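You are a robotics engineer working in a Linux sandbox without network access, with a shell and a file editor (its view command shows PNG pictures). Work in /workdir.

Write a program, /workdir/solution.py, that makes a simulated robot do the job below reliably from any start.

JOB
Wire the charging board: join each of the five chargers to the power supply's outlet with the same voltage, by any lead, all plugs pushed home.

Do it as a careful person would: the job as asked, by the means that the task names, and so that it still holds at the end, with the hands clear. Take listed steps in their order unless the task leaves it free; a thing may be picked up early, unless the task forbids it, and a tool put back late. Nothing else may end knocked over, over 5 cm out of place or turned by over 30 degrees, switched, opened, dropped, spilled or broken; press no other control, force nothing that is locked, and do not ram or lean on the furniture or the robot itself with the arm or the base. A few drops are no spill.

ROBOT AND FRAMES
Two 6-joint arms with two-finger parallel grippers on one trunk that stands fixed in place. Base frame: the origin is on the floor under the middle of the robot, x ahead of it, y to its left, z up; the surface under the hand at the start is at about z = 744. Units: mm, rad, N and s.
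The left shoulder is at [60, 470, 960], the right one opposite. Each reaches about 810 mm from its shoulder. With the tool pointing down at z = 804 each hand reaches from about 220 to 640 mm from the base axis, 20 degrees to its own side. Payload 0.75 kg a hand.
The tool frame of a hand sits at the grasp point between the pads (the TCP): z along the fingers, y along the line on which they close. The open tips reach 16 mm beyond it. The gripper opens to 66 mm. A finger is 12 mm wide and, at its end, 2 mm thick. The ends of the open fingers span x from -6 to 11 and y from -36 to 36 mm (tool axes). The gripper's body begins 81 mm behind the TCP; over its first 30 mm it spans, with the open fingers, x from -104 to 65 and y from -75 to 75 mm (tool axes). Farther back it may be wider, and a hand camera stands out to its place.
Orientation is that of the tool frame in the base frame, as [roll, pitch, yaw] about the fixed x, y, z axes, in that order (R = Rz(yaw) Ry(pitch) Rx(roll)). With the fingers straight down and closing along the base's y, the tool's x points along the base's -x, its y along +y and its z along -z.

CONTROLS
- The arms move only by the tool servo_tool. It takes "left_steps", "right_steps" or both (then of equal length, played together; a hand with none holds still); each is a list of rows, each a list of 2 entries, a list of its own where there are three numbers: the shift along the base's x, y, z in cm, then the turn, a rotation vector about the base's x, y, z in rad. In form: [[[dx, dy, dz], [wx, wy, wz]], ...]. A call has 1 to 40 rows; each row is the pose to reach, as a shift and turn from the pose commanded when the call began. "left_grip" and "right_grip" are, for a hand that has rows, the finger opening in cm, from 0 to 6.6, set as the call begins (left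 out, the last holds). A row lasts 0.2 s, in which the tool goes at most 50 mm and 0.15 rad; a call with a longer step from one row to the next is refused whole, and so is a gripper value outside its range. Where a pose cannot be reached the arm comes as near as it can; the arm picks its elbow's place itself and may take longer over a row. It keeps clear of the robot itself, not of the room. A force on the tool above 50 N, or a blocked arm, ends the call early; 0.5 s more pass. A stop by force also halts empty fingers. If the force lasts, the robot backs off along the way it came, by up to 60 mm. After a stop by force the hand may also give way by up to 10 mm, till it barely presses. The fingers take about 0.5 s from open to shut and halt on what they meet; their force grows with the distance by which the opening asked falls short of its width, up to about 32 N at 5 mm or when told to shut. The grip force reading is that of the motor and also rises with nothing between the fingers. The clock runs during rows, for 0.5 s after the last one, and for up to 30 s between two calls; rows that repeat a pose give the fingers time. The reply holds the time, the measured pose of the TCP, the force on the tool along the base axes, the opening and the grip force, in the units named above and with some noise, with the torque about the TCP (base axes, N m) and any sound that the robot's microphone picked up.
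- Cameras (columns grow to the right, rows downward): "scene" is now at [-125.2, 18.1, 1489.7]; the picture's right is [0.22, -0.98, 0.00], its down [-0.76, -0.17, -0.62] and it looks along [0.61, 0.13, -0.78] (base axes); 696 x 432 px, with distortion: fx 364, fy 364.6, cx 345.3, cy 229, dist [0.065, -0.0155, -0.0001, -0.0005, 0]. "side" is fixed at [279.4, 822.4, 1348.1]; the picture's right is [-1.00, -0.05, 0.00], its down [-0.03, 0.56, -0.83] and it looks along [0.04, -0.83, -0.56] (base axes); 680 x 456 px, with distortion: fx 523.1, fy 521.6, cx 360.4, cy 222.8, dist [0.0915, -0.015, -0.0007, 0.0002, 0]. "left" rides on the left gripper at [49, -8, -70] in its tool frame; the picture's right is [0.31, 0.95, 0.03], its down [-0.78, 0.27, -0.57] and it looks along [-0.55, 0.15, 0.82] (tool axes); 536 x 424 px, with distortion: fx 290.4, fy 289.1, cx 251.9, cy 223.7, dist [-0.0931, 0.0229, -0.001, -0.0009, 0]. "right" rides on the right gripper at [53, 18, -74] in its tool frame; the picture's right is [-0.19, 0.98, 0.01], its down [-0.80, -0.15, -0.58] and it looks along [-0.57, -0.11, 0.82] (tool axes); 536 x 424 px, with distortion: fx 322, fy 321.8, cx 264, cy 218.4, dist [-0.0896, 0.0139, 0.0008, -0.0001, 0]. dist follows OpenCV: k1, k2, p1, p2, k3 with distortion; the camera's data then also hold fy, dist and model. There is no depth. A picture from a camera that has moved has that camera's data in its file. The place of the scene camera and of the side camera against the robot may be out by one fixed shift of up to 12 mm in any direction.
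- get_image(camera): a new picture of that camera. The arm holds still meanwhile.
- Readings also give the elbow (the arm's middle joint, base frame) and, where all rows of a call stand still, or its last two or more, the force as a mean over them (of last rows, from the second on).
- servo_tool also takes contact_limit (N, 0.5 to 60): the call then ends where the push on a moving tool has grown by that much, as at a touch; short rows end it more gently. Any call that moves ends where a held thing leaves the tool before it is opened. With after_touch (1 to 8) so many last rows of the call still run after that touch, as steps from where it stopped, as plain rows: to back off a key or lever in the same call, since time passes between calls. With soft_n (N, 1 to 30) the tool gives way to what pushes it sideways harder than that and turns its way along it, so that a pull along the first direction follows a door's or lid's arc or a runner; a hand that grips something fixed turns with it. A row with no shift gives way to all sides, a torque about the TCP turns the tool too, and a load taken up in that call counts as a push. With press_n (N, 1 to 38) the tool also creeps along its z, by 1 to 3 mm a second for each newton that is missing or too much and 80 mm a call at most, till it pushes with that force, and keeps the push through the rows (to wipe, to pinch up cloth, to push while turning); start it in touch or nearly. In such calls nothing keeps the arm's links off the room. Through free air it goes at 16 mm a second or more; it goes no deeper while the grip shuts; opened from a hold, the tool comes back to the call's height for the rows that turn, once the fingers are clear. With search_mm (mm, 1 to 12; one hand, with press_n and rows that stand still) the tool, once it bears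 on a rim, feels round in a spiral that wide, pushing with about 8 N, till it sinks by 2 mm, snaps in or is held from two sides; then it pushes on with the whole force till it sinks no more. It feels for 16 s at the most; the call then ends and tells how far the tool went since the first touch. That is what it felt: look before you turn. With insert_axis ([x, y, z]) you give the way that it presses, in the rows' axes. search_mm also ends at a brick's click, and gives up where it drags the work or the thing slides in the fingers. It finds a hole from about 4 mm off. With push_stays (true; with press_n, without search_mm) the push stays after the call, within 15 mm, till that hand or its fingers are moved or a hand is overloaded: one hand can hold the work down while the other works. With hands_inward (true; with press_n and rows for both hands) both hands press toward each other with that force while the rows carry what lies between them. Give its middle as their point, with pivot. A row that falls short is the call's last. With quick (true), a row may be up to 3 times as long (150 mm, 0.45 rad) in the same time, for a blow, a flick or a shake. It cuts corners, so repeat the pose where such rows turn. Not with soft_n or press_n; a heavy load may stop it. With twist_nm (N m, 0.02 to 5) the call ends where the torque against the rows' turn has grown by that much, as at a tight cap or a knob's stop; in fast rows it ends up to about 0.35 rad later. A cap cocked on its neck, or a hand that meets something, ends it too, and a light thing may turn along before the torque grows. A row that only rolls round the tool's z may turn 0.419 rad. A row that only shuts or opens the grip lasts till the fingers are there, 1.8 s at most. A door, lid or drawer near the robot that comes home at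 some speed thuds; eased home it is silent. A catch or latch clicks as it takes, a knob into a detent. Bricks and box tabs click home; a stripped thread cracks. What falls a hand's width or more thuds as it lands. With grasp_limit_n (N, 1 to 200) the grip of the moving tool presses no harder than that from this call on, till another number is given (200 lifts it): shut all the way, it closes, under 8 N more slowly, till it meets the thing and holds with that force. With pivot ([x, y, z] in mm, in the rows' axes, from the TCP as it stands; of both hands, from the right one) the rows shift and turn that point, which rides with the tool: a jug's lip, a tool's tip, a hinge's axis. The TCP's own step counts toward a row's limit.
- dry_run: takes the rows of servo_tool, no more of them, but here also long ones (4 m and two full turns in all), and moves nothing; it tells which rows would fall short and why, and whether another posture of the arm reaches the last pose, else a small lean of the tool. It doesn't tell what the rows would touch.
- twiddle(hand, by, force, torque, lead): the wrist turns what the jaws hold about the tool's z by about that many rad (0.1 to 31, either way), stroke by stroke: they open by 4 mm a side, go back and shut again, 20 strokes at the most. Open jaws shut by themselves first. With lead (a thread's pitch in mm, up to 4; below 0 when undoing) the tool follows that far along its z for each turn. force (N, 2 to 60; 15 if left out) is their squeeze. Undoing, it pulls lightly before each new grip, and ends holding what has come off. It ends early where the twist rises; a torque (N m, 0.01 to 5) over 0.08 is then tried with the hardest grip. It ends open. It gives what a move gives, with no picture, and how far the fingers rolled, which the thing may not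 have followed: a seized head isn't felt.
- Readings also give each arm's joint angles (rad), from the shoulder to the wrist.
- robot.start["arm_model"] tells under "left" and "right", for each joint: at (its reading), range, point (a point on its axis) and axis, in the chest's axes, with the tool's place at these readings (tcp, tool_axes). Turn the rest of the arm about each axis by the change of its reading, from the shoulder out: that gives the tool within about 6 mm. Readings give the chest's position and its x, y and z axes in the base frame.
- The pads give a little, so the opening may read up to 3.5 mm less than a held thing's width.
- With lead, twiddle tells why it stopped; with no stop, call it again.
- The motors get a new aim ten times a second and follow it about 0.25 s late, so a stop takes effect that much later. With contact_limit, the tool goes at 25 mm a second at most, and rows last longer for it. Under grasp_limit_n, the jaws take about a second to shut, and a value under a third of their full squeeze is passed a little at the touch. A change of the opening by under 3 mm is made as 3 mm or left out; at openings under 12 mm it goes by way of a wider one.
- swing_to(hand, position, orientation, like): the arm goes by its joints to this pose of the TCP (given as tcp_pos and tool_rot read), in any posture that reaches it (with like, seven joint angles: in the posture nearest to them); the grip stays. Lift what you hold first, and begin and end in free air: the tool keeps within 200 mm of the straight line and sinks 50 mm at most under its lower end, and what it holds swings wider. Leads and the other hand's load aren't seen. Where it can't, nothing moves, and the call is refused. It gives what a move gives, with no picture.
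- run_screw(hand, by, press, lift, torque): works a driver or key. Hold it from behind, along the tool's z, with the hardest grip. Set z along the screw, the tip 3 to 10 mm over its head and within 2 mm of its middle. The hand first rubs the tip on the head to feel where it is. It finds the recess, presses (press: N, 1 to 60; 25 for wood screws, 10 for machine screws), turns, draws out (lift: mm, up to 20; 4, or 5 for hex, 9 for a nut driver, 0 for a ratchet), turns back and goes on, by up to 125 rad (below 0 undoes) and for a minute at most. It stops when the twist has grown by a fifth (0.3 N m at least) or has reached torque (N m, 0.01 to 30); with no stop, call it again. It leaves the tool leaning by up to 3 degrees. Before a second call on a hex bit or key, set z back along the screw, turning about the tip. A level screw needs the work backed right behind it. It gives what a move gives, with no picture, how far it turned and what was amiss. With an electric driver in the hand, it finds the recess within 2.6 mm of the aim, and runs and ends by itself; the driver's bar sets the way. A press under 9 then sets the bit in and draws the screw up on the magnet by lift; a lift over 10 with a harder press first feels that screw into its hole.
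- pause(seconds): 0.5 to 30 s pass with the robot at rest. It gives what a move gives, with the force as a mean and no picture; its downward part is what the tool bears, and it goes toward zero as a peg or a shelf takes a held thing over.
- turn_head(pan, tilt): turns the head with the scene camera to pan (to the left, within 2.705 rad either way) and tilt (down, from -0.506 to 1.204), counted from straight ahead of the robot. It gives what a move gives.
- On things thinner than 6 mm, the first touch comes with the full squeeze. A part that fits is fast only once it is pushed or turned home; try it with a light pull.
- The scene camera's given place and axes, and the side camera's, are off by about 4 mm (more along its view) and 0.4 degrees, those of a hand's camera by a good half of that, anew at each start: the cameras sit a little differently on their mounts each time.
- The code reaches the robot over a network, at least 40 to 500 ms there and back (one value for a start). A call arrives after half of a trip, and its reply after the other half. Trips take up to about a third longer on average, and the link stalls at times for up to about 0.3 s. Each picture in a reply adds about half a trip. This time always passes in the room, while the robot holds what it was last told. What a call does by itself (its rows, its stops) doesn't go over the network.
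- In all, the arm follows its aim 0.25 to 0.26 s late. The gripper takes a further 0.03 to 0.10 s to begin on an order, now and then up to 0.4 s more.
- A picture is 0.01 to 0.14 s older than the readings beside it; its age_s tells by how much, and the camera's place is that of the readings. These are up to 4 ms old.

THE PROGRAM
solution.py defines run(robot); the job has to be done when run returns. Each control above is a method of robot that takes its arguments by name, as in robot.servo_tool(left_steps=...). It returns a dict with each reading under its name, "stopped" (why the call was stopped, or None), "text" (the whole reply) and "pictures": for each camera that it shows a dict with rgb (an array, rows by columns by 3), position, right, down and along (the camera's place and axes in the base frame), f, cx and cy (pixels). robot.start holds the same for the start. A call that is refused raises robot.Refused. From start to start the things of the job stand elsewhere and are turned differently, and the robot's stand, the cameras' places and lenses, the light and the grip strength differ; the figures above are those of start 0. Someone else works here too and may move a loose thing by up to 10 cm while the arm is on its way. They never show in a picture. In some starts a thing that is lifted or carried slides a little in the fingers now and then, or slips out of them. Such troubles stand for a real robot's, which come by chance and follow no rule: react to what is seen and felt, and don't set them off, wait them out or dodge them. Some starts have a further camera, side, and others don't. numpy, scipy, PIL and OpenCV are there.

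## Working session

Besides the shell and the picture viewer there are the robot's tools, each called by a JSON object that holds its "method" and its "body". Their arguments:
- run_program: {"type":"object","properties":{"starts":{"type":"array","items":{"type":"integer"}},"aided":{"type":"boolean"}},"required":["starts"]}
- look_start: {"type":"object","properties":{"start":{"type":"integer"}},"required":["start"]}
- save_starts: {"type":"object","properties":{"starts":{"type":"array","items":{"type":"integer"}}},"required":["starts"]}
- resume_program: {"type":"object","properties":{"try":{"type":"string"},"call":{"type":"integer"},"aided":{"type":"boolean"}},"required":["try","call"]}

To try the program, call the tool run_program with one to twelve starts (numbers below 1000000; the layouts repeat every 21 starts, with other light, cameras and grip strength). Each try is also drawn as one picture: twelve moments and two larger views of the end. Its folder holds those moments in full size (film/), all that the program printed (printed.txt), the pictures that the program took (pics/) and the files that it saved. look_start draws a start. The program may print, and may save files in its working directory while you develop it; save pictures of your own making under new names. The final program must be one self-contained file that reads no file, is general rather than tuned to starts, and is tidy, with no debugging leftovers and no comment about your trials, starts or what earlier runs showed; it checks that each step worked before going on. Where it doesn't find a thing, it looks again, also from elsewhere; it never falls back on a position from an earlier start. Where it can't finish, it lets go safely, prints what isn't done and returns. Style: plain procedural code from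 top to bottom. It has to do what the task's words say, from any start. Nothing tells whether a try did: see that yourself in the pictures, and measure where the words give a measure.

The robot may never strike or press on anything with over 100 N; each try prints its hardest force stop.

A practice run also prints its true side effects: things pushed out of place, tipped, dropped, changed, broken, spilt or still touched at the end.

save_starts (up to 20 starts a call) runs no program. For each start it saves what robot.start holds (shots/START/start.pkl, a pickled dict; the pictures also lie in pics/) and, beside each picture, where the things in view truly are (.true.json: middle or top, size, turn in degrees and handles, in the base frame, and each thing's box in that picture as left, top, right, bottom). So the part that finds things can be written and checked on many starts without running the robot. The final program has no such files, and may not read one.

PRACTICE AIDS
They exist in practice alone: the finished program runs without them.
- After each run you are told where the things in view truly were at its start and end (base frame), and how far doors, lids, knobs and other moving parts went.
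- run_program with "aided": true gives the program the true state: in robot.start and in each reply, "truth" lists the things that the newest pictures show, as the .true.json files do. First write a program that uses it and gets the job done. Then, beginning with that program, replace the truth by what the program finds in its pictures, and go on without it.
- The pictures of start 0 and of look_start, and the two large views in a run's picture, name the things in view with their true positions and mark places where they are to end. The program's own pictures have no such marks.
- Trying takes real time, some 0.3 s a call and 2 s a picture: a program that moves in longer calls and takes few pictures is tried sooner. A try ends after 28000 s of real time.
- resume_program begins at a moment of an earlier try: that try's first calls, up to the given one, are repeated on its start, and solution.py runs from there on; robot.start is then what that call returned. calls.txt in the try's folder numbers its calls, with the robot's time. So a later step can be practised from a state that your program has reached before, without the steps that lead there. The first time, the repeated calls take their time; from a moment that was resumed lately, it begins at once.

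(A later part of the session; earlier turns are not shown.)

```bash
cd /workdir && cat src/p4.py
```

```text
# ---------------------------------------------------------------- choosing poses

# The hand's outline in the tool frame: a finger's two outer edges (y from its inner face), then
# the rail that it runs on and the cameras. PAD is the point of the pads that takes a plug.
FINGER_EDGES = np.vstack([np.linspace([-1.4, 2.5, 16.3], [-20, 22, -30], 9),
                          np.linspace([8.4, 2.5, 16.3], [17, 22, -30], 9),
                          np.linspace([-24, 27, -40], [-29, 29, -73], 5),
                          np.linspace([28, 27, -40], [28, 29, -73], 5)])
HAND_BODY = np.array([[x, y, -73] for x in (-27, 17) for y in (45, 60, 77)]
                     + [[45, 30, -62], [68, 30, -66], [-100, 22, -93], [-113, 22, -115]])
PAD = np.array([3.5, 0, 10.5])
EMPTY = 0.7
LEANS = (0.4, 0.28, 0.55, 0.7)
ROLLS = (0, 0.15, -0.15, 0.3, -0.3, 0.45, -0.45, 0.6, -0.6)


def box_distance(job, points):
    """How far points are beside the nearest loose box on the table; below 0 over one."""
    level = points[None] * [1, 1, 0] + UP * lying_height(job.board)
    return sample(job.box_distances, plan_pixels(job.plan, level), 99)[0]


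def clearance(job, arm, place, rotation, opening):
    """The least gap from the hand to the board, its plugs, the robot's deck and loose boxes."""
    half = np.vstack([FINGER_EDGES + [0, opening / 2, 0], HAND_BODY])
    points = place + np.vstack([half, half * [1, -1, 1]]) @ rotation.T
    along, up, out = board_coordinates(job.board, points)
    size = job.board[4]
    gaps = [np.maximum(out, up - size * np.where(abs(along) < 110, 51, 39)),
            np.maximum(out - 15, up + 21 * size),
            (points - arm.shoulder - [110, 0, -122])[:, ::2].max(1)]
    gaps += [np.max([abs(along - socket_row(job.board)[socket]) - 7, up - 7, out - 45], 0)
             for socket in job.seated]
    return min(np.min(gaps), 4 + 0.2 * np.maximum(box_distance(job, points), up - 8).min())


def comfort(job, arm, point, rotation, opening):
    """How well the hand can come down to this point with its pads; -inf where it can't."""
    place = point - rotation @ PAD
    reach = min(ease(arm, place + height * UP, rotation) for height in (0, 60))
    gap = clearance(job, arm, place, rotation, opening) if reach > 0 else 0
    return -np.inf if gap < 1 else 2 * min(reach - 0.25, 0) + 0.1 * min(gap - 5, 0)


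def best_approach(job, arm, socket, lean):
    """The merit and the roll of the best way to hold a plug into a socket at this lean."""
    home = on_board(job.board, socket_row(job.board)[socket], 0, BODY_END * job.board[4])
    job = changed(job, seated=set(job.seated) - {socket})

    def merit(roll):
        rotation = hand_rotation(job.board[3], lean, roll)
        beyond = home + 20 * heading(job.board[3]) - rotation @ PAD
        return (comfort(job, arm, home, rotation, 17) - 0.4 * abs(roll)
                if ease(arm, beyond, rotation) > 0 else -np.inf)

    return max((merit(roll), roll) for roll in ROLLS)


def best_grip(job, plug, socket):
    """The arm and pose that take a plug and bring it to the socket; None if there are none.

    Without a socket any grip will do, since the plug is only to be laid elsewhere.
    """
    best, grip = -np.inf, None
    leans, flips = (LEANS, [0]) if socket is not None else (LEANS + (0.1, -0.1, -0.3), [0, np.pi])
    for arm, lean, flip in itertools.product(job.arms, leans, flips):
        onward = 0 if socket is None else best_approach(job, arm, socket, lean)[0]
        for roll in ROLLS[:5 if socket is not None else None]:
            rotation = hand_rotation(plug.yaw + flip, lean + plug.pitch * np.cos(flip), roll)
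            merit = onward - 1.5 * abs(roll) - abs(lean - 0.4) - 0.1 * flip
            if merit > best:
                merit += comfort(job, arm, plug.place, rotation, 19)
            if merit > best:
                best, grip = merit, SimpleNamespace(arm=arm, lean=lean, flip=flip,
                                                    rotation=rotation, merit=merit)
    return grip


def look_pose(job, arm, target, yaw, slant, distance):
    """A pose that shows the target between the open fingers from above, slanting along and across yaw."""
    best, pose = -np.inf, None
    sight = unit(np.array([8.0, 0, 16]) - arm.mount[0])
    wanted = unit(turn(UP * yaw) @ [*slant, -1])
    for swing, lean, roll in itertools.product(np.arange(-5, 6) * 0.55, (-0.3, -0.1, 0.1, 0.3), ROLLS):
        rotation = hand_rotation(yaw + swing, lean, roll)
        place = target - rotation @ (sight * distance + arm.mount[0])
        merit = -np.linalg.norm(rotation @ sight - wanted) - 0.15 * abs(swing)
        if (merit > best and ease(arm, place, rotation) > 0.03
                and clearance(job, arm, place, rotation, 66) > 8):
            best, pose = merit, (place, rotation)
    return pose


# ---------------------------------------------------------------- looking for plugs

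def travel(robot, job, arm, place, rotation, grip=None):
    """Go to a pose by way of a height that clears the board, with the other hand out of the way."""
    for other in job.arms:
        if other is not arm:
            park(robot, other)
    height = job.board[2] + 85
    rise(robot, arm, height)
    if place[2] < height - 10:
        move(robot, arm, np.r_[place[:2], height], rotation, grip)
        move(robot, arm, place, rotation, step=12)
    else:
        move(robot, arm, place, rotation, grip)


def overview(robot, job):
    """Draw a new plan of the whole table from the head's picture."""
    for arm in job.arms:
        park(robot, arm)
    board, camera = job.board, scene_view(robot)
    camera.place += job.scene_shift
    middle = on_board(board, -40, lying_height(board) - board[2], 140)
    job.plan = plan_view(board, camera, np.ones(camera.rgb.shape[:2]), middle, (210, 460), 2.0)
    job.box_distances = 2 * (ndimage.distance_transform_edt(~job.plan.boxes)
                             - ndimage.distance_transform_edt(job.plan.boxes))
    keep('scene', view=camera, board=board, seated=dict(job.seated))  # dev


def hand_plan(robot, job, arm, pose, middle, half_size, pitch):
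    travel(robot, job, arm, *pose, grip=66)
    view = hand_view(robot, arm)
    DEV.views.append(view)  # dev
    return plan_view(job.board, view, finger_mask(view), middle, (half_size,) * 2, pitch)


def sweep_table(robot, job, leads):
    """Look for plugs with the hand cameras, all over the table."""
    plugs, board = [], job.board
    for along, out in itertools.product((230, 70, -90, -270), (80, 210)):
        target = on_board(board, along, lying_height(board) - board[2], out)
        arm = job.arms[int(target[1] < 0)]
        pose = look_pose(job, arm, target, board[3], (0.3, 0), 270)
        plan = pose and hand_plan(robot, job, arm, pose, target, 150, 1.0)
        if plan:
            plugs += [plug for lead in leads for plug in spot_plugs(plan, lead)[:2]
                      if fit_plug(board, [plan], plug).score > 0.4]
    return plugs


def close_look(robot, job, arm, plug):
    """Measure a plug from two sides. Returns it, or None where there is none, and the views."""
    plans = []
    DEV.views = []  # dev
    for slant in (0.25, -0.25):
        pose = look_pose(job, arm, plug.place - 32 * heading(plug.yaw), plug.yaw, (0.3, slant), 185)
        plans.append(pose and hand_plan(robot, job, arm, pose, plug.place, 100, 0.5))
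    plans = [plan for plan in plans if plan]
    near = [next((other for other in spot_plugs(plan, plug.lead)
                  if np.linalg.norm(other.place - plug.place) < 45), plug) for plan in plans]
    best = max((fit_plug(job.board, plans, other) for other in near),
               key=lambda fit: fit.score, default=None)
    keep('look', views=DEV.views, plug=plug, board=job.board, fit=best)  # dev
    if best: note('fit', best.score, 'moved', best.place - plug.place, 'dyaw', wrapped(best.yaw - plug.yaw), 'pitch', best.pitch)  # dev
    return best if best and best.score > 0.35 else None, plans


# ---------------------------------------------------------------- handling a plug

def choose_hold(job, plans, plug, socket):
    """Where and how to take a lead: by its plug for the socket, else so as to lay it out anew."""
    holds = trace_lead(job.board, plans, plug)
    for hold in holds:
        hold.room = finger_room(plans, hold)
        fumbles = sum(np.linalg.norm(hold.place - place) < 7 for place in job.fumbles[plug.lead])
        hold.merit = 0.4 * min(*hold.room, 7) - 0.015 * abs(hold.behind - 1) - 2 * fumbles
    holds.sort(key=lambda hold: -hold.merit)
    for hold in holds:
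        if hold.half > CABLE_HALF and hold.merit > 0.9 and abs(plug.pitch) < 0.3:
            hold.grip, hold.direct = best_grip(job, hold, socket), True
            if hold.grip:
                return hold
    for hold in holds:
        hold.grip, hold.direct = best_grip(job, hold, None), False
    return max((hold for hold in holds if hold.grip), key=lambda hold: hold.merit + hold.grip.merit,
               default=None)


def holding(arm, hold):
    """Whether the opening fits the hold; with no cable beside it, a plug may be held edgewise."""
    widest = 2.8 * hold.half if hold.half > CABLE_HALF and hold.room.min() > 5 else 2 * hold.half
    return max(2 * hold.half - 4.5, EMPTY) < arm.opening < widest + 0.7


def let_go(robot, arm, opening):
    """Open the fingers a little and draw them out lengthwise."""
    set_grip(robot, arm, opening)
    place, rotation = true_pose(arm)
    move(robot, arm, place - 45 * rotation[:, 2], rotation, step=10)


def take_hold(robot, job, plug, hold):
    """Close the fingers on a hold and note in it how the plug sits. Returns how wide they were."""
    arm, rotation = hold.grip.arm, hold.grip.rotation
    gaps = np.clip(hold.room - 3, 2.5, 4.5)
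    middle = hold.place + (gaps[1] - gaps[0]) / 2 * heading(hold.yaw + np.pi / 2)
    opening = max(2 * hold.half + gaps.sum(), 12)
    upward = unit(UP - rotation[2, 1] * rotation[:, 1])
    travel(robot, job, arm, middle + 95 * upward - rotation @ PAD, rotation, opening)
    for height, tries, step in ((24, 1, 12), (16, 5, 4), (-1, 1, 4)):
        settle(robot, arm, middle + height * upward, rotation, PAD, 0.3 * gaps.min(), tries, step=step)
    place, facing = true_pose(arm)  # dev
    note('down', facing.T @ (middle - place) - PAD, arm.force); keep('down', view=hand_view(robot, arm), hold=hold)  # dev
    set_grip(robot, arm, 0)
    place, facing = true_pose(arm)
    # Fingertips and a plug that seem close to the table are most likely on it.
    hover = (place + FINGER[1:3] @ facing.T)[:, 2].min() - table_height(job.board)
    higher = 0.25 + 0.6 * min(hover, 3) - np.clip(plug.place[2] - lying_height(job.board), -2, 2)
    hold.centre = facing.T @ (plug.place + higher * UP - place) * [1, 0, 1]
    hold.axis = unit(facing.T @ (heading(plug.yaw) + np.tan(plug.pitch) * UP) * [1, 0, 1])
    hold.tip = hold.centre + PIN_END * job.board[4] * hold.axis
    note('closed', arm.opening, hold.centre, 'hover', hover, 'lateral', (facing.T @ (middle - place))[1])  # dev
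    return opening


def lift(robot, job, hold):
    """Draw the held lead back from under whatever lies on it, and up; tells whether it came."""
    arm, rotation = hold.grip.arm, hold.grip.rotation
    place = true_pose(arm)[0]
    upward = unit(UP - rotation[2, 1] * rotation[:, 1])
    back = (10 if hold.direct else 30) * heading(hold.yaw)
    if clearance(job, arm, place + 8 * upward - back, rotation, arm.opening) < 2:
        back = 0
    return all(carry(robot, arm, place + height * upward - back, rotation) for height in (8, 60))


def carry_over(robot, job, arm, place, rotation):
    """Take a held lead to a pose; unless that is close by, at a height that clears the board."""
    here, facing = true_pose(arm)
    way = [(place, rotation)]
    if np.linalg.norm((place - here)[:2]) > 45 or abs(rotation - facing).max() > 0.1:
        height = job.board[2] + 70
        way = [(np.r_[here[:2], height], facing), (np.r_[place[:2], height], rotation)] + way
    return all(carry(robot, arm, *pose) for pose in way)


def free_spot(job, plug, hold, socket):
    """The hand's pose for laying a plug on bare table from where it can be taken to its socket."""
    board, plan, arm = job.board, job.plan, hold.grip.arm
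    others = np.max([image for lead, image in plan.maps.items() if lead != plug.lead], 0)
    space = plan.pitch * ndimage.distance_transform_edt((others < 0.18) & on_table(board, plan.points))
    along, out = (v.ravel() for v in grid((-290, 280, 15.0), (55, 240, 15.0)))
    places = on_board(board, along, lying_height(board) - board[2], out)
    moved = np.linalg.norm(places - plug.place, axis=1)
    merit = -abs(moved - 50) / 120
    for seat in (seat for seat, lead in job.seated.items() if lead == plug.lead):
        merit -= np.maximum(np.hypot(along - socket_row(board)[seat], out - 40) - 330, 0) / 15
    options = []
    for swing in (0, 0.5, -0.5, 1.0, -1.0, 1.6, -1.6):
        line = places[:, None] + np.outer([-25, -10, 5, 20], heading(plug.yaw + swing))
        bare = np.minimum(sample(space, plan_pixels(plan, line)).min(1), 28) / 12
        options += zip(merit + bare - 0.5 * abs(swing), itertools.repeat(swing), places)
    for purpose, least in ((socket, -0.35), (socket, -0.8), (None, -0.7)):
        for _, swing, place in sorted(options, key=lambda option: -option[0])[:1500]:
            point = place + turn(UP * swing) @ (hold.place - plug.place) * [1, 1, 0]
            rotation = hand_rotation(hold.yaw + swing + hold.grip.flip, hold.grip.lean)
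            if comfort(job, arm, point, rotation, 24) > -0.4:
                grip = best_grip(job, changed(plug, place=place, yaw=plug.yaw + swing, pitch=0), purpose)
                if grip and grip.merit > least:
                    note('lay at', np.int32(board_coordinates(board, place))[::2], swing)  # dev
                    return point - rotation @ PAD, rotation
    return None


def lay_down(robot, job, hold, spot):
    """Lay the held lead on a spot, or else back where it was; tells whether it got to the spot."""
    arm = hold.grip.arm

    def lower(place, rotation):
        above = carry_over(robot, job, arm, place + 20 * UP, rotation)
        if above:
            move(robot, arm, place + 2 * UP, rotation, step=4)
        return above

    moved = spot is not None and lower(*spot)
    if not moved:
        note('BACK')  # dev
        job.tugged |= set(job.seated)
        lower(hold.place - hold.grip.rotation @ PAD, hold.grip.rotation)
    let_go(robot, arm, max(arm.opening + 10, 20))
    return moved


def push_home(robot, job, hold, rotation, forces):
    """Push the held plug straight ahead, harder and harder; tells whether it snapped home."""
    arm, inward = hold.grip.arm, heading(job.board[3])

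    def tip():
        place, facing = true_pose(arm)
        return np.array(board_coordinates(job.board, place + facing @ hold.tip))

    def push(line, force):
        place = on_board(job.board, *line, min(tip()[2], 0) - 1) - rotation @ hold.tip
        return press(robot, arm, place, rotation, force * inward)

    line, snapped = tip()[:2], False
    for force in forces:
        reply = push(line, force)
        note('push', force, tip() - [min(socket_row(job.board), key=lambda a: abs(a - line[0])), 0, 0], arm.opening, arm.force)  # dev
        depth, astray = -tip()[2], np.linalg.norm(tip()[:2] - line)
        snapped = "snap" in reply["text"] and depth > 4
        overloaded = arm.stopped and "blocked" not in arm.stopped
        if snapped or overloaded or astray > 5 or depth > 16 or (force >= 16 and depth < 1.5):
            break
        if force <= 8 and depth > 1.5:
            line = tip()[:2]
    if snapped:
        # The snap comes just short of the end of the plug's way.
        push(line, np.clip(force + 6, 24, 36))
        note('more', -tip()[2] - depth)  # dev
    press(robot, arm, *true_pose(arm), 3 * inward)
    return snapped


def plug_in(robot, job, hold, socket):
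    """Bring the held plug to a socket and push it home; tells whether that worked."""
    arm, board, inward = hold.grip.arm, job.board, heading(job.board[3])
    rotation = hand_rotation(board[3], np.arcsin(hold.axis[2]),
                             best_approach(job, arm, socket, hold.grip.lean)[1])
    for up in (0.3, 2.5, -2.5):
        mouth = on_board(board, socket_row(board)[socket], up)
        if not (carry_over(robot, job, arm, mouth - 17 * inward - rotation @ hold.tip, rotation)
                and holding(arm, hold)):
            break
        for out, tries in ((12, 1), (7, 1), (3, 3)):
            settle(robot, arm, mouth - out * inward, rotation, hold.tip, 1.3, tries, step=3)
        note('front', where(job, arm, hold.tip) - [socket_row(board)[socket], 0, 0], arm.opening, arm.force); keep('front', view=hand_view(robot, arm), hold=hold)  # dev
        if push_home(robot, job, hold, rotation, range(4, 41, 4)):
            let_go(robot, arm, 17 * board[4])
            return True
        keep('failed', view=hand_view(robot, arm), hold=hold); note('FAILED')  # dev
        move(robot, arm, true_pose(arm)[0] - 25 * inward, rotation, step=4)
    return False


def check_seat(robot, job, socket):
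    """Look at a plug in its socket and, in doubt, push it again; tells whether it is there."""
    board, along = job.board, socket_row(job.board)[socket]
    _, arm, lean, roll = max(((merit - abs(lean - 0.4), arm, lean, roll)
                              for arm, lean in itertools.product(job.arms, LEANS)
                              for merit, roll in [best_approach(job, arm, socket, lean)]),
                             key=lambda way: way[0])
    pose = look_pose(job, arm, on_board(board, along, 0, 10), board[3], (0.55, 0), 175)
    gap = None
    if pose:
        travel(robot, job, arm, *pose, grip=66)
        view = hand_view(robot, arm)
        keep('check', view=view, socket=socket, job=SimpleNamespace(board=board, seated=dict(job.seated), labels=job.labels))  # dev
        gap = seat_gap(job, view, socket)
    if gap is not None and gap < 2.25 and socket not in job.tugged:
        return True
    job.tugged.discard(socket)
    plug = SimpleNamespace(place=on_board(board, along, 0, BODY_END * board[4] + (gap or 0)),
                           yaw=board[3], pitch=0.0)
    hold = changed(plug, place=plug.place - 2 * heading(board[3]), half=PLUG_HALF * board[4],
                   room=np.full(2, 12),
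                   grip=SimpleNamespace(arm=arm, rotation=hand_rotation(board[3], lean, roll)))
    opening = take_hold(robot, job, plug, hold)
    there = arm.opening > hold.half
    if there:
        push_home(robot, job, hold, hold.grip.rotation, (12, 20, 26, 32))
    let_go(robot, arm, opening)
    return there


# ---------------------------------------------------------------- the job

MOST_TURNS = 40


def plugging_order(pairs):
    """The sockets in an order that keeps finished leads from hanging over plugs still to be taken.

    The three leads nearest the board have their left ends cleared away first. The other two begin
    at the right, which draws their free ends in from the table's edge.
    """
    lefts, rights = zip(*sorted(sorted(pair) for pair in pairs))
    return [*lefts[2::-1], *rights[:4], lefts[3], rights[4], lefts[4]]


def next_socket(job, lead):
    """The socket that this lead's next plug goes to; None if both its plugs are in."""
    own = [pair for pair in job.pairs if lead in map(job.seated.get, pair)]
    bare = [pair for pair in job.pairs if not any(map(job.seated.get, pair))]
    return min((socket for pair in own or bare for socket in pair if socket not in job.seated),
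               key=plugging_order(job.pairs).index, default=None)


def choose_plug(job, plugs):
    """The plug to go for next, and how often none was found at that spot."""
    best, choice = -np.inf, (None, 1)
    row = socket_row(job.board)
    waiting = [socket for socket in plugging_order(job.pairs) if socket not in job.seated]
    for plug in plugs:
        along, _, out = board_coordinates(job.board, plug.place)
        seats = [row[seat] for seat, lead in job.seated.items() if lead == plug.lead]
        if (any(not 55 < np.hypot(along - seat, out) < 500 for seat in seats)
                or box_distance(job, plug.place[None])[0] < -6):
            continue
        misses = sum(other.lead == plug.lead and np.linalg.norm(other.place - plug.place) < 20
                     for other in job.misses)
        rival = max(other.score for other in plugs if other.lead == plug.lead)
        socket = next_socket(job, plug.lead)
        merit = (4 * min(plug.score / rival, 0.75) + 2 * min(plug.score, 0.5) - 1.5 * misses
                 - 0.7 * len(job.fumbles[plug.lead]) - 2.5 * waiting.index(socket) ** 0.25
                 - ramp(-along, 360, 420))
        if not seats:
            merit -= out / 250 + abs(along - row[socket]) / 400 + (along * row[socket] < 0)
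        if merit > best:
            best, choice = merit, (plug, misses)
    return choice


def move_plug(robot, job, plug, hold, socket):
    """Take a lead by a hold and plug it in, or else lay it out better; tells whether it moved."""
    arm, opening = hold.grip.arm, take_hold(robot, job, plug, hold)
    if not holding(arm, hold):
        let_go(robot, arm, opening)
        return False
    if not lift(robot, job, hold):
        return lay_down(robot, job, hold, None)
    keep('held', view=hand_view(robot, arm), hold=hold) if not hold.direct else 0  # dev
    if hold.direct and hold.centre[2] < FINGERTIP[2] and plug_in(robot, job, hold, socket):
        job.seated[socket] = plug.lead
        note('SEATED', socket)  # dev
        return True
    return arm.opening < EMPTY or lay_down(robot, job, hold, free_spot(job, plug, hold, socket))


def handle_plug(robot, job, spotted):
    """Look closely at a spotted plug and go for it; note it where that comes to nothing."""
    socket = next_socket(job, spotted.lead)
    note('---- PLUG', spotted.lead, 'to', socket, np.int32(board_coordinates(job.board, spotted.place))[::2], 'yaw', wrapped(spotted.yaw), 'score', spotted.score)  # dev
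    grip = best_grip(job, spotted, socket)
    arm = grip.arm if grip else job.arms[int(spotted.place[1] < 0)]
    plug, plans = close_look(robot, job, arm, spotted)
    hold = plug and choose_hold(job, plans, plug, socket)
    if hold: note('hold', hold.grip.arm.name[0], 'direct' * hold.direct, 'behind', hold.behind, 'room', hold.room, 'roll', np.arcsin(hold.grip.rotation[2, 1]), 'flip' * bool(hold.grip.flip), 'm', hold.grip.merit)  # dev
    if not hold:
        job.misses.append(spotted)
    elif move_plug(robot, job, plug, hold, socket):
        job.fumbles[plug.lead].clear()
    else:
        job.fumbles[plug.lead].append(hold.place)


def wire_board(robot, job):
    """Plug in one plug after the other, looking afresh for each, and check them all at the end."""
    spotted = spot_board(scene_view(robot), job.board[2])
    job.scene_shift = np.zeros(3) if spotted is None else job.board[:3] - spotted[:3]
    note('board', job.board[:5], 'shift', job.scene_shift, [len(v.marks) for v in job.views]); keep('cal', job=slim(job))  # dev
    for _ in range(MOST_TURNS):
        leads = [lead for lead in LEADS if next_socket(job, lead) is not None]
        if not leads:
            break
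        overview(robot, job)
        plugs = [plug for lead in leads for plug in spot_plugs(job.plan, lead)[:4]]
        plug, misses = choose_plug(job, plugs)
        if misses:
            note('sweep')  # dev
            plug, _ = choose_plug(job, plugs + sweep_table(robot, job, leads))
        if plug:
            handle_plug(robot, job, plug)
        if len(job.seated) == len(BOX_OF_SOCKET):
            job.seated = {socket: lead for socket, lead in sorted(job.seated.items())
                          if check_seat(robot, job, socket)}
    overview(robot, job)  # dev


def run(robot):
    job = SimpleNamespace(arms=[new_arm(robot, "left", 1), new_arm(robot, "right", -1)],
                          pairs=[], seated={}, tugged=set(), misses=[],
                          fumbles={lead: [] for lead in LEADS})
    try:
        for arm in job.arms:
            park(robot, arm)
        job.first_board = find_board(robot)
        if job.first_board is not None and measure_board(robot, job):
            wire_board(robot, job)
        else:
            print("The board and its labels could not be made out.")
    except robot.Refused as refusal:
        note(traceback.format_exc())  # dev
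        print(f"The robot refused a move: {refusal}")
        for arm in (arm for arm in job.arms if not arm.parked):
            let_go(robot, arm, max(arm.opening, 20))
    for arm in job.arms:
        park(robot, arm)
    joined = [charger for charger, outlet in job.pairs if {charger, outlet} <= set(job.seated)]
    for charger, colour in zip(CHARGERS, CHARGER_COLOURS):
        if charger not in joined:
            print(f"Not done: the {colour} charger is not joined to its outlet.")
```

```bash
cd /workdir && cat src/p3.py
```

```text
# ---------------------------------------------------------------- the leads

# The leads are told apart by colour: three by their tint against the table, two by brightness.
TINTS = {"red": [0.5, -0.22, -0.28], "yellow": [0.42, 0.24, -0.66], "blue": [-0.36, -0.03, 0.39]}
LEADS = list(TINTS) + ["white", "black"]

# A plug at size 1, x toward the pin: the corners of its rounded body, and the sleeve behind it.
PLUG_HALF, CABLE_HALF, BODY_END, PIN_END = 5.5, 2.4, 12.0, 22.0
BODY = np.array([np.multiply(signs, corner) for signs in itertools.product((-1, 1), repeat=3)
                 for corner in ([12, 4.3, 4.3], [10.8, 5.5, 4.3], [10.8, 4.3, 5.5])])
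SLEEVE = np.array([[x, radius * np.cos(angle), radius * np.sin(angle)]
                   for x, radius in ((-12, 4.2), (-22, 3.0)) for angle in np.arange(12) * np.pi / 6])


def table_height(board):
    return board[2] - SOCKET_HEIGHT * board[4]


def lying_height(board):
    return table_height(board) + PLUG_HALF * board[4]


def on_table(board, points):
    """Whether points lie over the part of the table in front of the board."""
    along, _, out = board_coordinates(board, points)
    return (along < 318) & (out > 17) & (out < 278)


def ramp(values, low, high):
    return np.clip((values - low) / (high - low), 0, 1)


def disc(width):
    return cv2.getStructuringElement(cv2.MORPH_ELLIPSE, (int(width / 2) * 2 + 1,) * 2)


def plan_view(board, camera, visible, middle, half_size, pitch):
    """The picture redrawn from above at the height of middle, as one map for each lead's colour."""
    x, y = grid(*[(m - half, m + half, pitch) for m, half in zip(middle, half_size)])
    points = np.stack([x, y, x * 0 + middle[2]], -1)
    pixels = project(camera, points)
    seen = sample(visible, pixels) > 0.99
    table = seen & on_table(board, points)
    if table.sum() < 100:
        return None
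    tint = np.log(sample(cv2.GaussianBlur(camera.rgb, (0, 0), 0.6), pixels) + 6)
    light = tint.mean(2)
    tint -= light[..., None]
    headroom = np.log(261) - light
    tint -= np.median(tint[table], 0)
    light -= np.median(light[table])
    strength = np.linalg.norm(tint, axis=2) + 1e-6
    bare = np.where(table & (strength < 0.1) & (light > -0.7), light, 0)
    shade = cv2.medianBlur(np.uint8(255 * ramp(bare, -1, 1)), int(25 / pitch) * 2 + 1)
    light -= shade / 127.5 - 1
    maps = {name: ramp(tint @ usual / np.dot(usual, usual), 0.08, 1)
            * ramp(tint @ unit(usual) / strength, 0.86, 0.95) for name, usual in TINTS.items()}
    warmth = (np.clip(tint[..., 0] - tint[..., 2], -0.01, 0.07)
              * ramp(cv2.dilate(strength, disc(9)), 0.18, 0.1))
    whitest = np.clip(light + headroom, 0.15, 0.5)
    maps["white"] = ramp(light + 3 * warmth, 0.04, whitest) * ramp(strength, 0.18, 0.1)
    maps["black"] = ramp(-light, 0.25, 1.1) * ramp(strength, 0.3, 0.18)
    maps = {name: np.float32(image * seen) for name, image in maps.items()}
    bulks = {name: cv2.morphologyEx(cv2.morphologyEx(image, cv2.MORPH_CLOSE, disc(gap / pitch)),
                                    cv2.MORPH_OPEN, disc(32 / pitch))
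             for (name, image), gap in zip(maps.items(), (22, 22, 1, 1, 1))}
    boxes = table & (bulks["red"] + bulks["yellow"] > 0.5)
    thin = {name: (table & ~boxes) * np.maximum(image - cv2.dilate(bulks[name], disc(8 / pitch)), 0)
            for name, image in maps.items()}
    return SimpleNamespace(eye=camera.place, points=points, pitch=pitch, seen=seen, maps=maps,
                           colours=np.float32(np.dstack([light, 3 * tint[..., ::2]])), thin=thin, boxes=boxes)


def plan_pixels(plan, points):
    """Where a plan view shows these points."""
    corner, sight = plan.points[0, 0], points - plan.eye
    level = plan.eye + sight * (corner[2] - plan.eye[2]) / sight[..., 2:]
    return (level - corner)[..., 1::-1] / plan.pitch


def spot_plugs(plan, lead):
    """Places and headings of the thick ends in a lead's map, the likeliest first."""
    stride = round(2 / plan.pitch)
    image = cv2.blur(plan.thin[lead], (stride, stride))[::stride, ::stride]
    x, y = grid(*[(-36, 37, 2.0)] * 2)
    yaws, scores = np.arange(36) * np.pi / 18, []
    for yaw in yaws:
        ahead, aside = x * np.cos(yaw) + y * np.sin(yaw), y * np.cos(yaw) - x * np.sin(yaw)

        def zone(middle, length, side, width):
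            inside = (ramp(abs(ahead - middle), length / 2 + 1, length / 2 - 1)
                      * ramp(abs(abs(aside) - side), width / 2 + 1, width / 2 - 1))
            return inside / inside.sum()

        pattern = (zone(0, 22, 0, 12) + 0.4 * zone(-23, 18, 0, 6) - 0.7 * zone(26, 16, 0, 16)
                   - 0.9 * zone(0, 44, 14.5, 7))
        scores.append(cv2.filter2D(image, -1, pattern, borderType=cv2.BORDER_CONSTANT))
    score, best = np.max(scores, 0), np.argmax(scores, 0)
    tops = np.argwhere((score == ndimage.maximum_filter(score, 21)) & (score > 0.15))
    return sorted((SimpleNamespace(lead=lead, place=plan.points[i * stride, j * stride], pitch=0.0,
                                   yaw=yaws[best[i, j]], score=score[i, j]) for i, j in tops),
                  key=lambda plug: -plug.score)


def plug_points(board, pose, points):
    """Points of a plug whose pose is x, y, z, yaw, pitch and roll."""
    rotation = turn(UP * pose[3]) @ turn([0, -pose[4], 0]) @ turn([pose[5], 0, 0])
    return pose[:3] + board[4] * points @ rotation.T


def edge_steps(plan, image, points, count, width):
    """By how much a map falls off across the outline of a convex thing, all round it."""
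    hull = cv2.convexHull(np.float32(plan_pixels(plan, points)))[:, 0]
    sides = np.roll(hull, -1, 0) - hull
    lengths = np.hypot(*sides.T) + 1e-6
    ends = np.cumsum(lengths)
    way = (np.arange(count) + 0.5) / count * ends[-1]
    k = np.searchsorted(ends, way)
    tangents = sides[k] / lengths[k, None]
    outline = hull[k] + sides[k] - tangents * (ends[k] - way)[:, None]
    outward = tangents[:, ::-1] * [1, -1] * width / plan.pitch
    inside, outside = sample(image, np.array([outline - outward, outline + outward]))
    return inside - outside


def outline_match(board, plans, lead, pose, width, any_edge=True):
    """How well the views show a plug's outline: as an edge of its lead's map, or as any edge."""
    matches = []
    for plan, (part, count) in itertools.product(plans, ((BODY, 90), (SLEEVE, 40))):
        points = plug_points(board, pose, part)
        match = edge_steps(plan, plan.maps[lead], points, count, width)
        if any_edge:
            step = np.linalg.norm(edge_steps(plan, plan.colours, points, count, width), axis=1)
            match = step / (step + 0.15) + 0.1 * match
        matches.append(match)
    return np.concatenate(matches).mean()


def plug_score(board, plans, lead, pose):
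    """How far the views bear out a plug of this colour lying in this pose, up to about 1."""
    def share(points):
        points = plug_points(board, pose, points)
        return np.mean([sample(plan.maps[lead], plan_pixels(plan, points)) > 0.25
                        for plan in plans])

    inside = share(BODY * np.linspace(0.1, 0.7, 4)[:, None, None])
    beside = share(np.linspace([[-10, -11, 0], [-10, 11, 0]], [[15, -11, 0], [15, 11, 0]], 11))
    lying = -8 < pose[2] - lying_height(board) < 22
    return lying * (inside - beside) * outline_match(board, plans, lead, pose, 1.0)


def fit_plug(board, plans, plug):
    """Fit a plug's outline to close views."""
    flat = np.r_[plug.place[:2], lying_height(board), plug.yaw, 0, 0]

    def oddness(pose):
        return np.log1p(np.sum(((pose - flat)[[2, 4, 5]] / [2, 0.04, 0.1]) ** 2))

    pose = flat
    for width, fine in ((3.0, False), (1.5, False), (1.0, True), (0.6, True)):
        pose, _ = climb(
            lambda v: 100 * outline_match(board, plans, plug.lead, v, width, fine) - oddness(v),
            pose, width * np.array([0.8, 0.8, 0.8, 0.05, 0.04 * fine, 0.08 * fine]))
    return changed(plug, place=pose[:3], yaw=pose[3], pitch=pose[4], roll=pose[5],
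                   score=plug_score(board, plans, plug.lead, pose))


def trace_lead(board, plans, plug):
    """Places on the plug's body and on the cable behind it where the fingers might take hold."""
    axis = heading(plug.yaw) * np.cos(plug.pitch) + UP * np.sin(plug.pitch)
    holds = [changed(plug, place=plug.place - behind * axis, behind=behind, half=PLUG_HALF * board[4])
             for behind in (1, 3.5, -1.5, 6)]
    place, yaw = plug.place - PIN_END * board[4] * axis, plug.yaw
    for behind in range(30, 130, 8):
        bends = np.linspace(-0.6, 0.6, 25)
        rays = place - np.array([np.outer(np.arange(4, 18), heading(yaw + bend)) for bend in bends])
        cover = np.mean([sample(cv2.GaussianBlur(plan.maps[plug.lead], (0, 0), 3),
                                plan_pixels(plan, rays)).mean(1) for plan in plans], 0)
        best = (cover * np.cos(bends / 2)).argmax()
        if cover[best] < 0.1:
            break
        place, yaw = rays[best, 4], yaw + bends[best]
        if cover[best] > 0.3:
            holds.append(changed(plug, place=np.r_[place[:2], lying_height(board)], yaw=yaw, pitch=0.0,
                                 behind=behind, half=CABLE_HALF))
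    return holds


def finger_room(plans, hold):
    """The free width to the right and to the left of a hold."""
    span = 7.5 if hold.half > CABLE_HALF else 18
    aside, ahead = grid((0, 12, 0.5), (-span, span, 1.0))
    room = []
    for side in (-1, 1):
        points = (hold.place + ahead[..., None] * heading(hold.yaw)
                  + side * (hold.half + aside[..., None]) * heading(hold.yaw + np.pi / 2))
        pixels = [plan_pixels(plan, points) for plan in plans]
        taken = np.all([sample(plan.seen, at) < 0.5 for plan, at in zip(plans, pixels)], 0)
        for lead in LEADS:
            shown = np.array([sample(plan.maps[lead], at) for plan, at in zip(plans, pixels)])
            # A shadow looks like the black lead, but not from both sides.
            there = shown.min(0) > 0.55 if lead == "black" else shown.max(0) > 0.4
            taken |= there & ((lead != hold.lead) | (aside > 5))
        room.append(aside[taken.sum(1) > 1, 0].min(initial=12))
    return np.array(room)


def seat_gap(job, view, socket):
    """How far a picture shows the plug in a socket off the face; None where it can't tell."""
    board, lead, label = job.board, job.seated[socket], job.labels[socket]
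    along = socket_row(board)[socket]
    _, _, points, colours = face_patch(view, board, socket)
    face = cv2.GaussianBlur(colours.mean(2), (0, 0), 2)
    _, likeness, _, (j, i) = cv2.minMaxLoc(cv2.matchTemplate(face, label, cv2.TM_CCOEFF_NORMED))
    shift = (on_board(board, along, LABEL_RISE * board[4])
             - points[i + label.shape[0] // 2, j + label.shape[1] // 2])
    plan = plan_view(board, changed(view, place=view.place + shift), finger_mask(view),
                     on_board(board, along, 0, 30), (70, 70), 0.5)
    if plan is None or likeness < 0.6:
        return None

    def match(aside, gap, roll):
        place = on_board(board, along + aside, 0, BODY_END * board[4] + gap)
        return outline_match(board, [plan], lead, np.r_[place, board[3], 0, roll], 0.7)

    best = max(itertools.product(np.arange(-1.5, 1.6, 0.5), np.arange(-3, 10, 0.5),
                                 np.arange(4) * np.pi / 8), key=lambda way: match(*way))
    note('seat', socket, lead, likeness, shift, np.array(best), match(*best))  # dev
    return best[1] if match(*best) > 0.5 else None
```

```bash
cd /workdir && cat src/p1.py
```

```text
"""Wire the charging board: join each charger to the supply's outlet of the same voltage.

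Lengths are in mm and angles in rad. A pose is a place and a rotation matrix. The board's own
coordinates are: along the row of sockets (to the left), up from it, and out of the faces.
"""
import itertools
from types import SimpleNamespace

import cv2
import numpy as np
from scipy import ndimage, optimize
from scipy.spatial.transform import Rotation

UP = np.array([0.0, 0.0, 1.0])

# The arm: its links, the joints' stiffness (N mm a rad), the play that friction leaves between a
# joint and its aim, and how far joint zeros, joint gains, the shoulder's place and the tool's
# place may be from the readings.
LINKS = np.array([[0, 0, 0], [59.55, 0, 300], [0, 0, 300], [0, 0, 0], [0, 0, 0], [0, 0, 199.8]])
STIFFNESS = np.array([100e3, 320e3, 260e3, 55e3, 105e3, 50e3])
PLAY = np.array([0.0042, 0.0125, 0.007, 0.0017, 0.002, 0.005])
USUAL_JOINTS = np.array([0.8, 0.5, 1.6, -0.5, 0.7, 1.3])
ARM_SPREAD = np.array([0.02, 0.01, 0.01, 0.05, 0.025, 0.05] + [0.007] * 3 + [0.002] * 3
                      + [1.5] * 3 + [1.0] * 3)

# The outline of a finger's end as the hand camera sees it (tool frame, y from the inner face).
FINGER = np.array([[-17.3, 4.33, -28.7], [-1.37, 0, 16.3], [8.35, 0, 16.3], [8.35, 2.45, 16.3],
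                   [13.27, 12.6, -7.7]])
FINGERTIP = np.array([3.5, 0, 16.3])


# ---------------------------------------------------------------- geometry and pictures

def unit(v):
    return v / np.linalg.norm(v, axis=-1, keepdims=True)


def turn(vector):
    return cv2.Rodrigues(np.asarray(vector, float))[0]


def heading(yaw):
    return np.array([np.cos(yaw), np.sin(yaw), 0.0])


def wrapped(angle):
    return (angle + np.pi) % (2 * np.pi) - np.pi


def hand_rotation(yaw, lean, roll=0.0):
    """Fingers down, leaning forward along yaw, then rolled about that level direction."""
    return Rotation.from_euler("ZXY", [yaw, roll, -lean]).as_matrix() @ np.diag([-1.0, 1, -1])


def camera_from(picture):
    axes = np.array([picture["right"], picture["down"], picture["along"]], float).T
    return SimpleNamespace(
        place=np.array(picture["position"], float), axes=Rotation.from_matrix(axes).as_matrix(),
        focus=np.array([picture["f"], picture.get("fy", picture["f"])], float),
        middle=np.array([picture["cx"], picture["cy"]], float),
        dist=np.array(picture.get("dist", np.zeros(5)), float),
        rgb=np.asarray(picture["rgb"], np.uint8))


def changed(thing, **fields):
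    return SimpleNamespace(**{**vars(thing), **fields})


def project(camera, points):
    """Pixels of points; those behind the camera or far outside its view land off the picture."""
    seen = (points - camera.place) @ camera.axes
    depth = np.maximum(seen[..., 2], 1e-3)
    x, y = seen[..., 0] / depth, seen[..., 1] / depth
    x, y = np.clip(x, -5, 5), np.clip(y, -5, 5)
    k1, k2, p1, p2, k3 = camera.dist
    r2 = np.minimum(x * x + y * y, 3)
    gain = 1 + r2 * (k1 + r2 * (k2 + r2 * k3))
    bent = np.stack([x * gain + 2 * p1 * x * y + p2 * (r2 + 2 * x * x),
                     y * gain + 2 * p2 * x * y + p1 * (r2 + 2 * y * y)], -1)
    return bent * camera.focus + camera.middle


def sample(image, pixels, outside=0.0):
    """The image at a two-dimensional array of pixel places."""
    return cv2.remap(np.asarray(image, np.float32), pixels.astype(np.float32), None,
                     cv2.INTER_LINEAR, borderValue=(outside,) * 3)


def colours_at(camera, points):
    return sample(camera.rgb, project(camera, points))


def grid(*ranges):
    return np.meshgrid(*[np.arange(*r) for r in ranges], indexing="ij")


def peak(values):
    """Index of the largest value to a fraction; nan where it lies at an end."""
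    k = int(np.argmax(values))
    if not 0 < k < len(values) - 1:
        return np.nan
    before, top, after = values[k - 1:k + 2]
    return k + 0.5 * (before - after) / (before - 2 * top + after - 1e-9)


def climb(score, start, steps):
    """The nearest maximum of score, and its value there."""
    count = len(start)
    best = optimize.minimize(
        lambda v: -score(start + v * steps), np.zeros(count), method="Nelder-Mead",
        options=dict(initial_simplex=np.vstack([np.zeros(count), np.eye(count)]),
                     xatol=0.03, fatol=1e-3, maxfev=400))
    return start + best.x * steps, -best.fun


# ---------------------------------------------------------------- the arms

def forward(arm, joints):
    """Tool pose at these joint angles, and the Jacobian of its place."""
    place, rotation = arm.shoulder, np.eye(3)
    axes, pivots = [], []
    for k, angle in enumerate(joints):
        axis = -arm.side * UP if k in (0, 3, 5) else np.array([0.0, 1, 0])
        axes.append(rotation @ axis)
        pivots.append(place)
        rotation = rotation @ turn(axis * angle)
        place = place + rotation @ LINKS[k]
    return place, rotation, np.cross(axes, place - np.array(pivots)).T


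def inverse(arm, place, rotation):
    """Joint angles for a tool pose; out of reach the arm comes out stretched."""
    wrist = place - rotation @ LINKS[5] - arm.shoulder
    upper, fore = np.linalg.norm(LINKS[1]), LINKS[2, 2]
    span = np.clip(np.linalg.norm(wrist), 50, upper + fore - 0.01)
    crook = np.arctan2(LINKS[1, 0], LINKS[1, 2])
    waist = np.arctan2(wrist[1], wrist[0])
    shoulder = (np.arctan2(np.hypot(*wrist[:2]), wrist[2]) - crook
                - np.arccos((upper ** 2 + span ** 2 - fore ** 2) / (2 * upper * span)))
    elbow = np.arccos((span ** 2 - upper ** 2 - fore ** 2) / (2 * upper * fore)) + crook
    rest = (turn(UP * waist) @ turn([0, shoulder + elbow, 0])).T @ rotation
    return np.array([-arm.side * waist, shoulder, elbow,
                     -arm.side * np.arctan2(rest[1, 2], rest[0, 2]),
                     np.arccos(np.clip(rest[2, 2], -1, 1)),
                     -arm.side * np.arctan2(rest[2, 1], -rest[2, 0])])


def true_pose(arm, joints=None, error=None):
    """Where the tool really is at these readings (the present ones if left out)."""
    joints = arm.joints if joints is None else joints
    error = arm.error if error is None else error
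    place, rotation, _ = forward(arm, joints + error[:6] + error[6:12] * (joints - USUAL_JOINTS))
    return place + error[12:15] + rotation @ error[15:], rotation


def joints_for(arm, place, rotation):
    """The readings at which the tool really has this pose."""
    error = arm.error
    joints = inverse(arm, place - error[12:15] - rotation @ error[15:], rotation) - error[:6]
    return joints - error[6:12] * (joints - USUAL_JOINTS)


def ease(arm, place, rotation):
    """How far a pose is from a stretched elbow, a straight wrist and the joints' ends."""
    q = joints_for(arm, place, rotation)
    return min(q[2] - 0.5, 2.8 - q[2], 1.19 - q[1], 2.6 - abs(q[3]), q[4] - 0.2, 2.05 - q[4],
               2.95 - abs(q[5]))


def take_readings(arm, reply):
    joints = np.delete(np.array(reply[arm.name + "_joint angles"], float), 2)
    place, _, jacobian = forward(arm, joints)
    arm.joints = joints + np.linalg.pinv(jacobian) @ (reply[arm.name + "_tcp_pos"] - place)
    arm.opening = reply[arm.name + "_opening"]
    arm.force = np.array(reply.get(arm.name + "_mean force", reply[arm.name + "_ft_force"]))
    arm.stopped = reply["stopped"]


def new_arm(robot, name, side):
    shoulder = np.array(robot.start["arm_model"][name]["point"][1], float)
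    arm = SimpleNamespace(name=name, side=side, shoulder=shoulder + robot.start["chest position"],
                          error=np.zeros(len(ARM_SPREAD)), lead=np.zeros(6), parked=False)
    take_readings(arm, robot.start)
    pictures = robot.start["pictures"]
    if name not in pictures:
        pictures = robot.get_image(camera=name)["pictures"]
    camera = camera_from(pictures[name])
    place, rotation, _ = forward(arm, arm.joints)
    arm.told_mount = rotation.T @ (camera.place - place), rotation.T @ camera.axes
    arm.mount = arm.told_mount
    return arm


def send(robot, arm, aims, grip=None, **options):
    """Lead the motors' aim, which stands at joints + lead, through these joint angles."""
    last = arm.joints + arm.lead
    for first in range(0, len(aims), 40):
        origin, facing, _ = forward(arm, last)
        rows = []
        for last in aims[first:first + 40]:
            place, rotation, _ = forward(arm, last)
            rows.append([((place - origin) / 10).tolist(),
                         Rotation.from_matrix(rotation @ facing.T).as_rotvec().tolist()])
        options[arm.name + "_steps"] = rows
        if grip is not None:
            options[arm.name + "_grip"] = min(grip, 66) / 10
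        reply = robot.servo_tool(**options)
        take_readings(arm, reply)
        if arm.stopped:
            break
    arm.lead = np.zeros(6) if arm.stopped else last - arm.joints
    return reply


def straight_path(arm, goal, step):
    """Joint angles that take the tool along a line while the wrist's joints turn evenly."""
    begin, end = forward(arm, arm.joints)[0], forward(arm, goal)[0]
    count = int(max(np.linalg.norm(end - begin) / step, abs(goal - arm.joints).max() / 0.16)) + 1
    while True:
        path = [arm.joints]
        for share in np.arange(1, count + 1) / count:
            joints = arm.joints + share * (goal - arm.joints)
            for _ in range(4):
                place, _, jacobian = forward(arm, joints)
                big = jacobian[:, :3]
                joints[:3] += np.linalg.solve(big.T @ big + 300 * np.eye(3),
                                              big.T @ (begin + share * (end - begin) - place))
                joints[2] = max(joints[2], min(0.45, goal[2]))
            path.append(joints)
        turns = Rotation.from_matrix([forward(arm, joints)[1] for joints in path])
        if (turns[1:] * turns[:-1].inv()).magnitude().max() < 0.105 or count > 150:
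        count += 1 + count // 5


def lead_after(lead, change):
    """How far the aim has to be ahead of the joints for them to make this change."""
    return np.clip(lead + PLAY * change / 0.0008, -PLAY, PLAY)


def move(robot, arm, place, rotation, grip=None, step=30.0, **options):
    """One move through free air, each joint aimed ahead by what its friction holds back."""
    path = straight_path(arm, joints_for(arm, place, rotation), step)
    lead, aims = arm.lead, []
    for before, joints in zip(path, path[1:]):
        lead = lead_after(lead, joints - before)
        aims.append(joints + lead)
    reply = send(robot, arm, aims, grip, **options)
    arm.lead = np.zeros(6) if arm.stopped else lead
    arm.parked = False
    return reply


def carry(robot, arm, place, rotation):
    """Move with a lead in the hand; tells whether it got there without a cable coming taut."""
    for _ in range(2):
        move(robot, arm, place, rotation, step=10, contact_limit=18)
        if not arm.stopped:
            return True
    return False


def settle(robot, arm, target, rotation, point, tolerance, tries=5, **options):
    """Bring a point of the tool frame to the target, correcting by the readings."""
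    for _ in range(tries):
        move(robot, arm, target - rotation @ point, rotation, **options)
        place, facing = true_pose(arm)
        if arm.stopped or np.linalg.norm(place + facing @ point - target) < tolerance:
            break


def press(robot, arm, place, rotation, force):
    """Aim at a pose and so far past it that the soft joints, held there, push with this force."""
    joints = joints_for(arm, place, rotation)
    aim = (joints + lead_after(0, joints - joints_for(arm, place - 5 * unit(force), rotation))
           + force @ forward(arm, joints)[2] / STIFFNESS)
    return send(robot, arm, np.linspace(arm.joints + arm.lead, aim, 5)[1:])


def set_grip(robot, arm, opening):
    lead = arm.lead
    send(robot, arm, [arm.joints + lead] * 3, opening)
    arm.lead = lead


def rise(robot, arm, height, **options):
    place, rotation = true_pose(arm)
    if place[2] < height - 10:
        move(robot, arm, np.r_[place[:2], height], rotation, **options)


def park(robot, arm):
    """Take the hand up and aside, out of the scene camera's view and the other arm's way."""
    if not arm.parked:
        rise(robot, arm, 900)
        move(robot, arm, np.array([330, 520.0 * arm.side, 1020]), hand_rotation(0, 0.15), step=36)
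        arm.parked = True


def seen_from(view, place, rotation, mount):
    return changed(view, place=place + rotation @ mount[0], axes=rotation @ mount[1])


def hand_view(robot, arm):
    """A picture from the hand, with the camera where it really is."""
    view = camera_from(robot.get_image(camera=arm.name)["pictures"][arm.name])
    rotation = view.axes @ arm.told_mount[1].T
    view.joints = inverse(arm, view.place - rotation @ arm.told_mount[0], rotation)
    view.arm, view.opening = arm, arm.opening
    return placed(view)


def placed(view, error=None):
    return seen_from(view, *true_pose(view.arm, view.joints, error), view.arm.mount)


def in_tool_frame(view):
    return seen_from(view, np.zeros(3), np.eye(3), view.arm.mount)


def finger_mask(view):
    """1 in those pixels of a hand picture that the fingers do not hide."""
    mask = np.ones(view.rgb.shape[:2], np.float32)
    corners = np.vstack([FINGER, [[-27, 6, -55], [-27, 30, -55], [20, 4, -35], [20, 30, -35],
                                  [14, 18, -11], [0, 20, -11]]])
    for side in (-1, 1):
        points = (corners + [0, view.opening / 2, 0]) * [1, side, 1]
        hull = cv2.convexHull(np.round(project(in_tool_frame(view), points)).astype(np.int32))
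        cv2.fillConvexPoly(mask, hull, 0)
    return cv2.erode(mask, np.ones((3, 3)))


def find_mount(arm, views):
    """Find the camera's place on the hand from the outline of the open fingers."""
    light = np.max([view.rgb.max(2) for view in views], 0).astype(np.float32)
    light = np.sqrt(cv2.GaussianBlur(light, (0, 0), 0.7))
    camera = in_tool_frame(views[0])
    points, normals = [], []
    for side, (a, b) in itertools.product((-1, 1), ((0, 1), (1, 2), (3, 4))):
        corners = (FINGER + [0, views[0].opening / 2, 0]) * [1, side, 1]
        along = np.linspace(corners[a], corners[b], 22)[2:-2]
        tangent = unit(np.gradient(project(camera, along), axis=0))
        points.append(along)
        normals.append(tangent[:, ::-1] * [side, -side])
    points, normals = np.vstack(points), np.vstack(normals)

    def contrast(pixels, width):
        step = sample(light, pixels + width * normals) - sample(light, pixels - width * normals)
        return np.tanh(step / 5).mean(1)

    def shifted(v):
        return changed(camera, place=camera.place + v[:3], axes=turn(v[3:]) @ camera.axes)

    shifts = np.stack(grid(*[(-9, 9.1, 0.75)] * 3), -1).reshape(-1, 1, 3)
    rough = shifts[contrast(project(camera, points - shifts), 2.5).argmax(), 0]
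    fine, _ = climb(lambda v: 100 * contrast(project(shifted(v), points[None]), 1.0)[0]
                    - 0.1 * np.sum((v[3:] / 0.004) ** 2),
                    np.r_[rough, 0, 0, 0], np.array([0.4] * 3 + [0.002] * 3))
    arm.mount = shifted(fine).place, shifted(fine).axes
```

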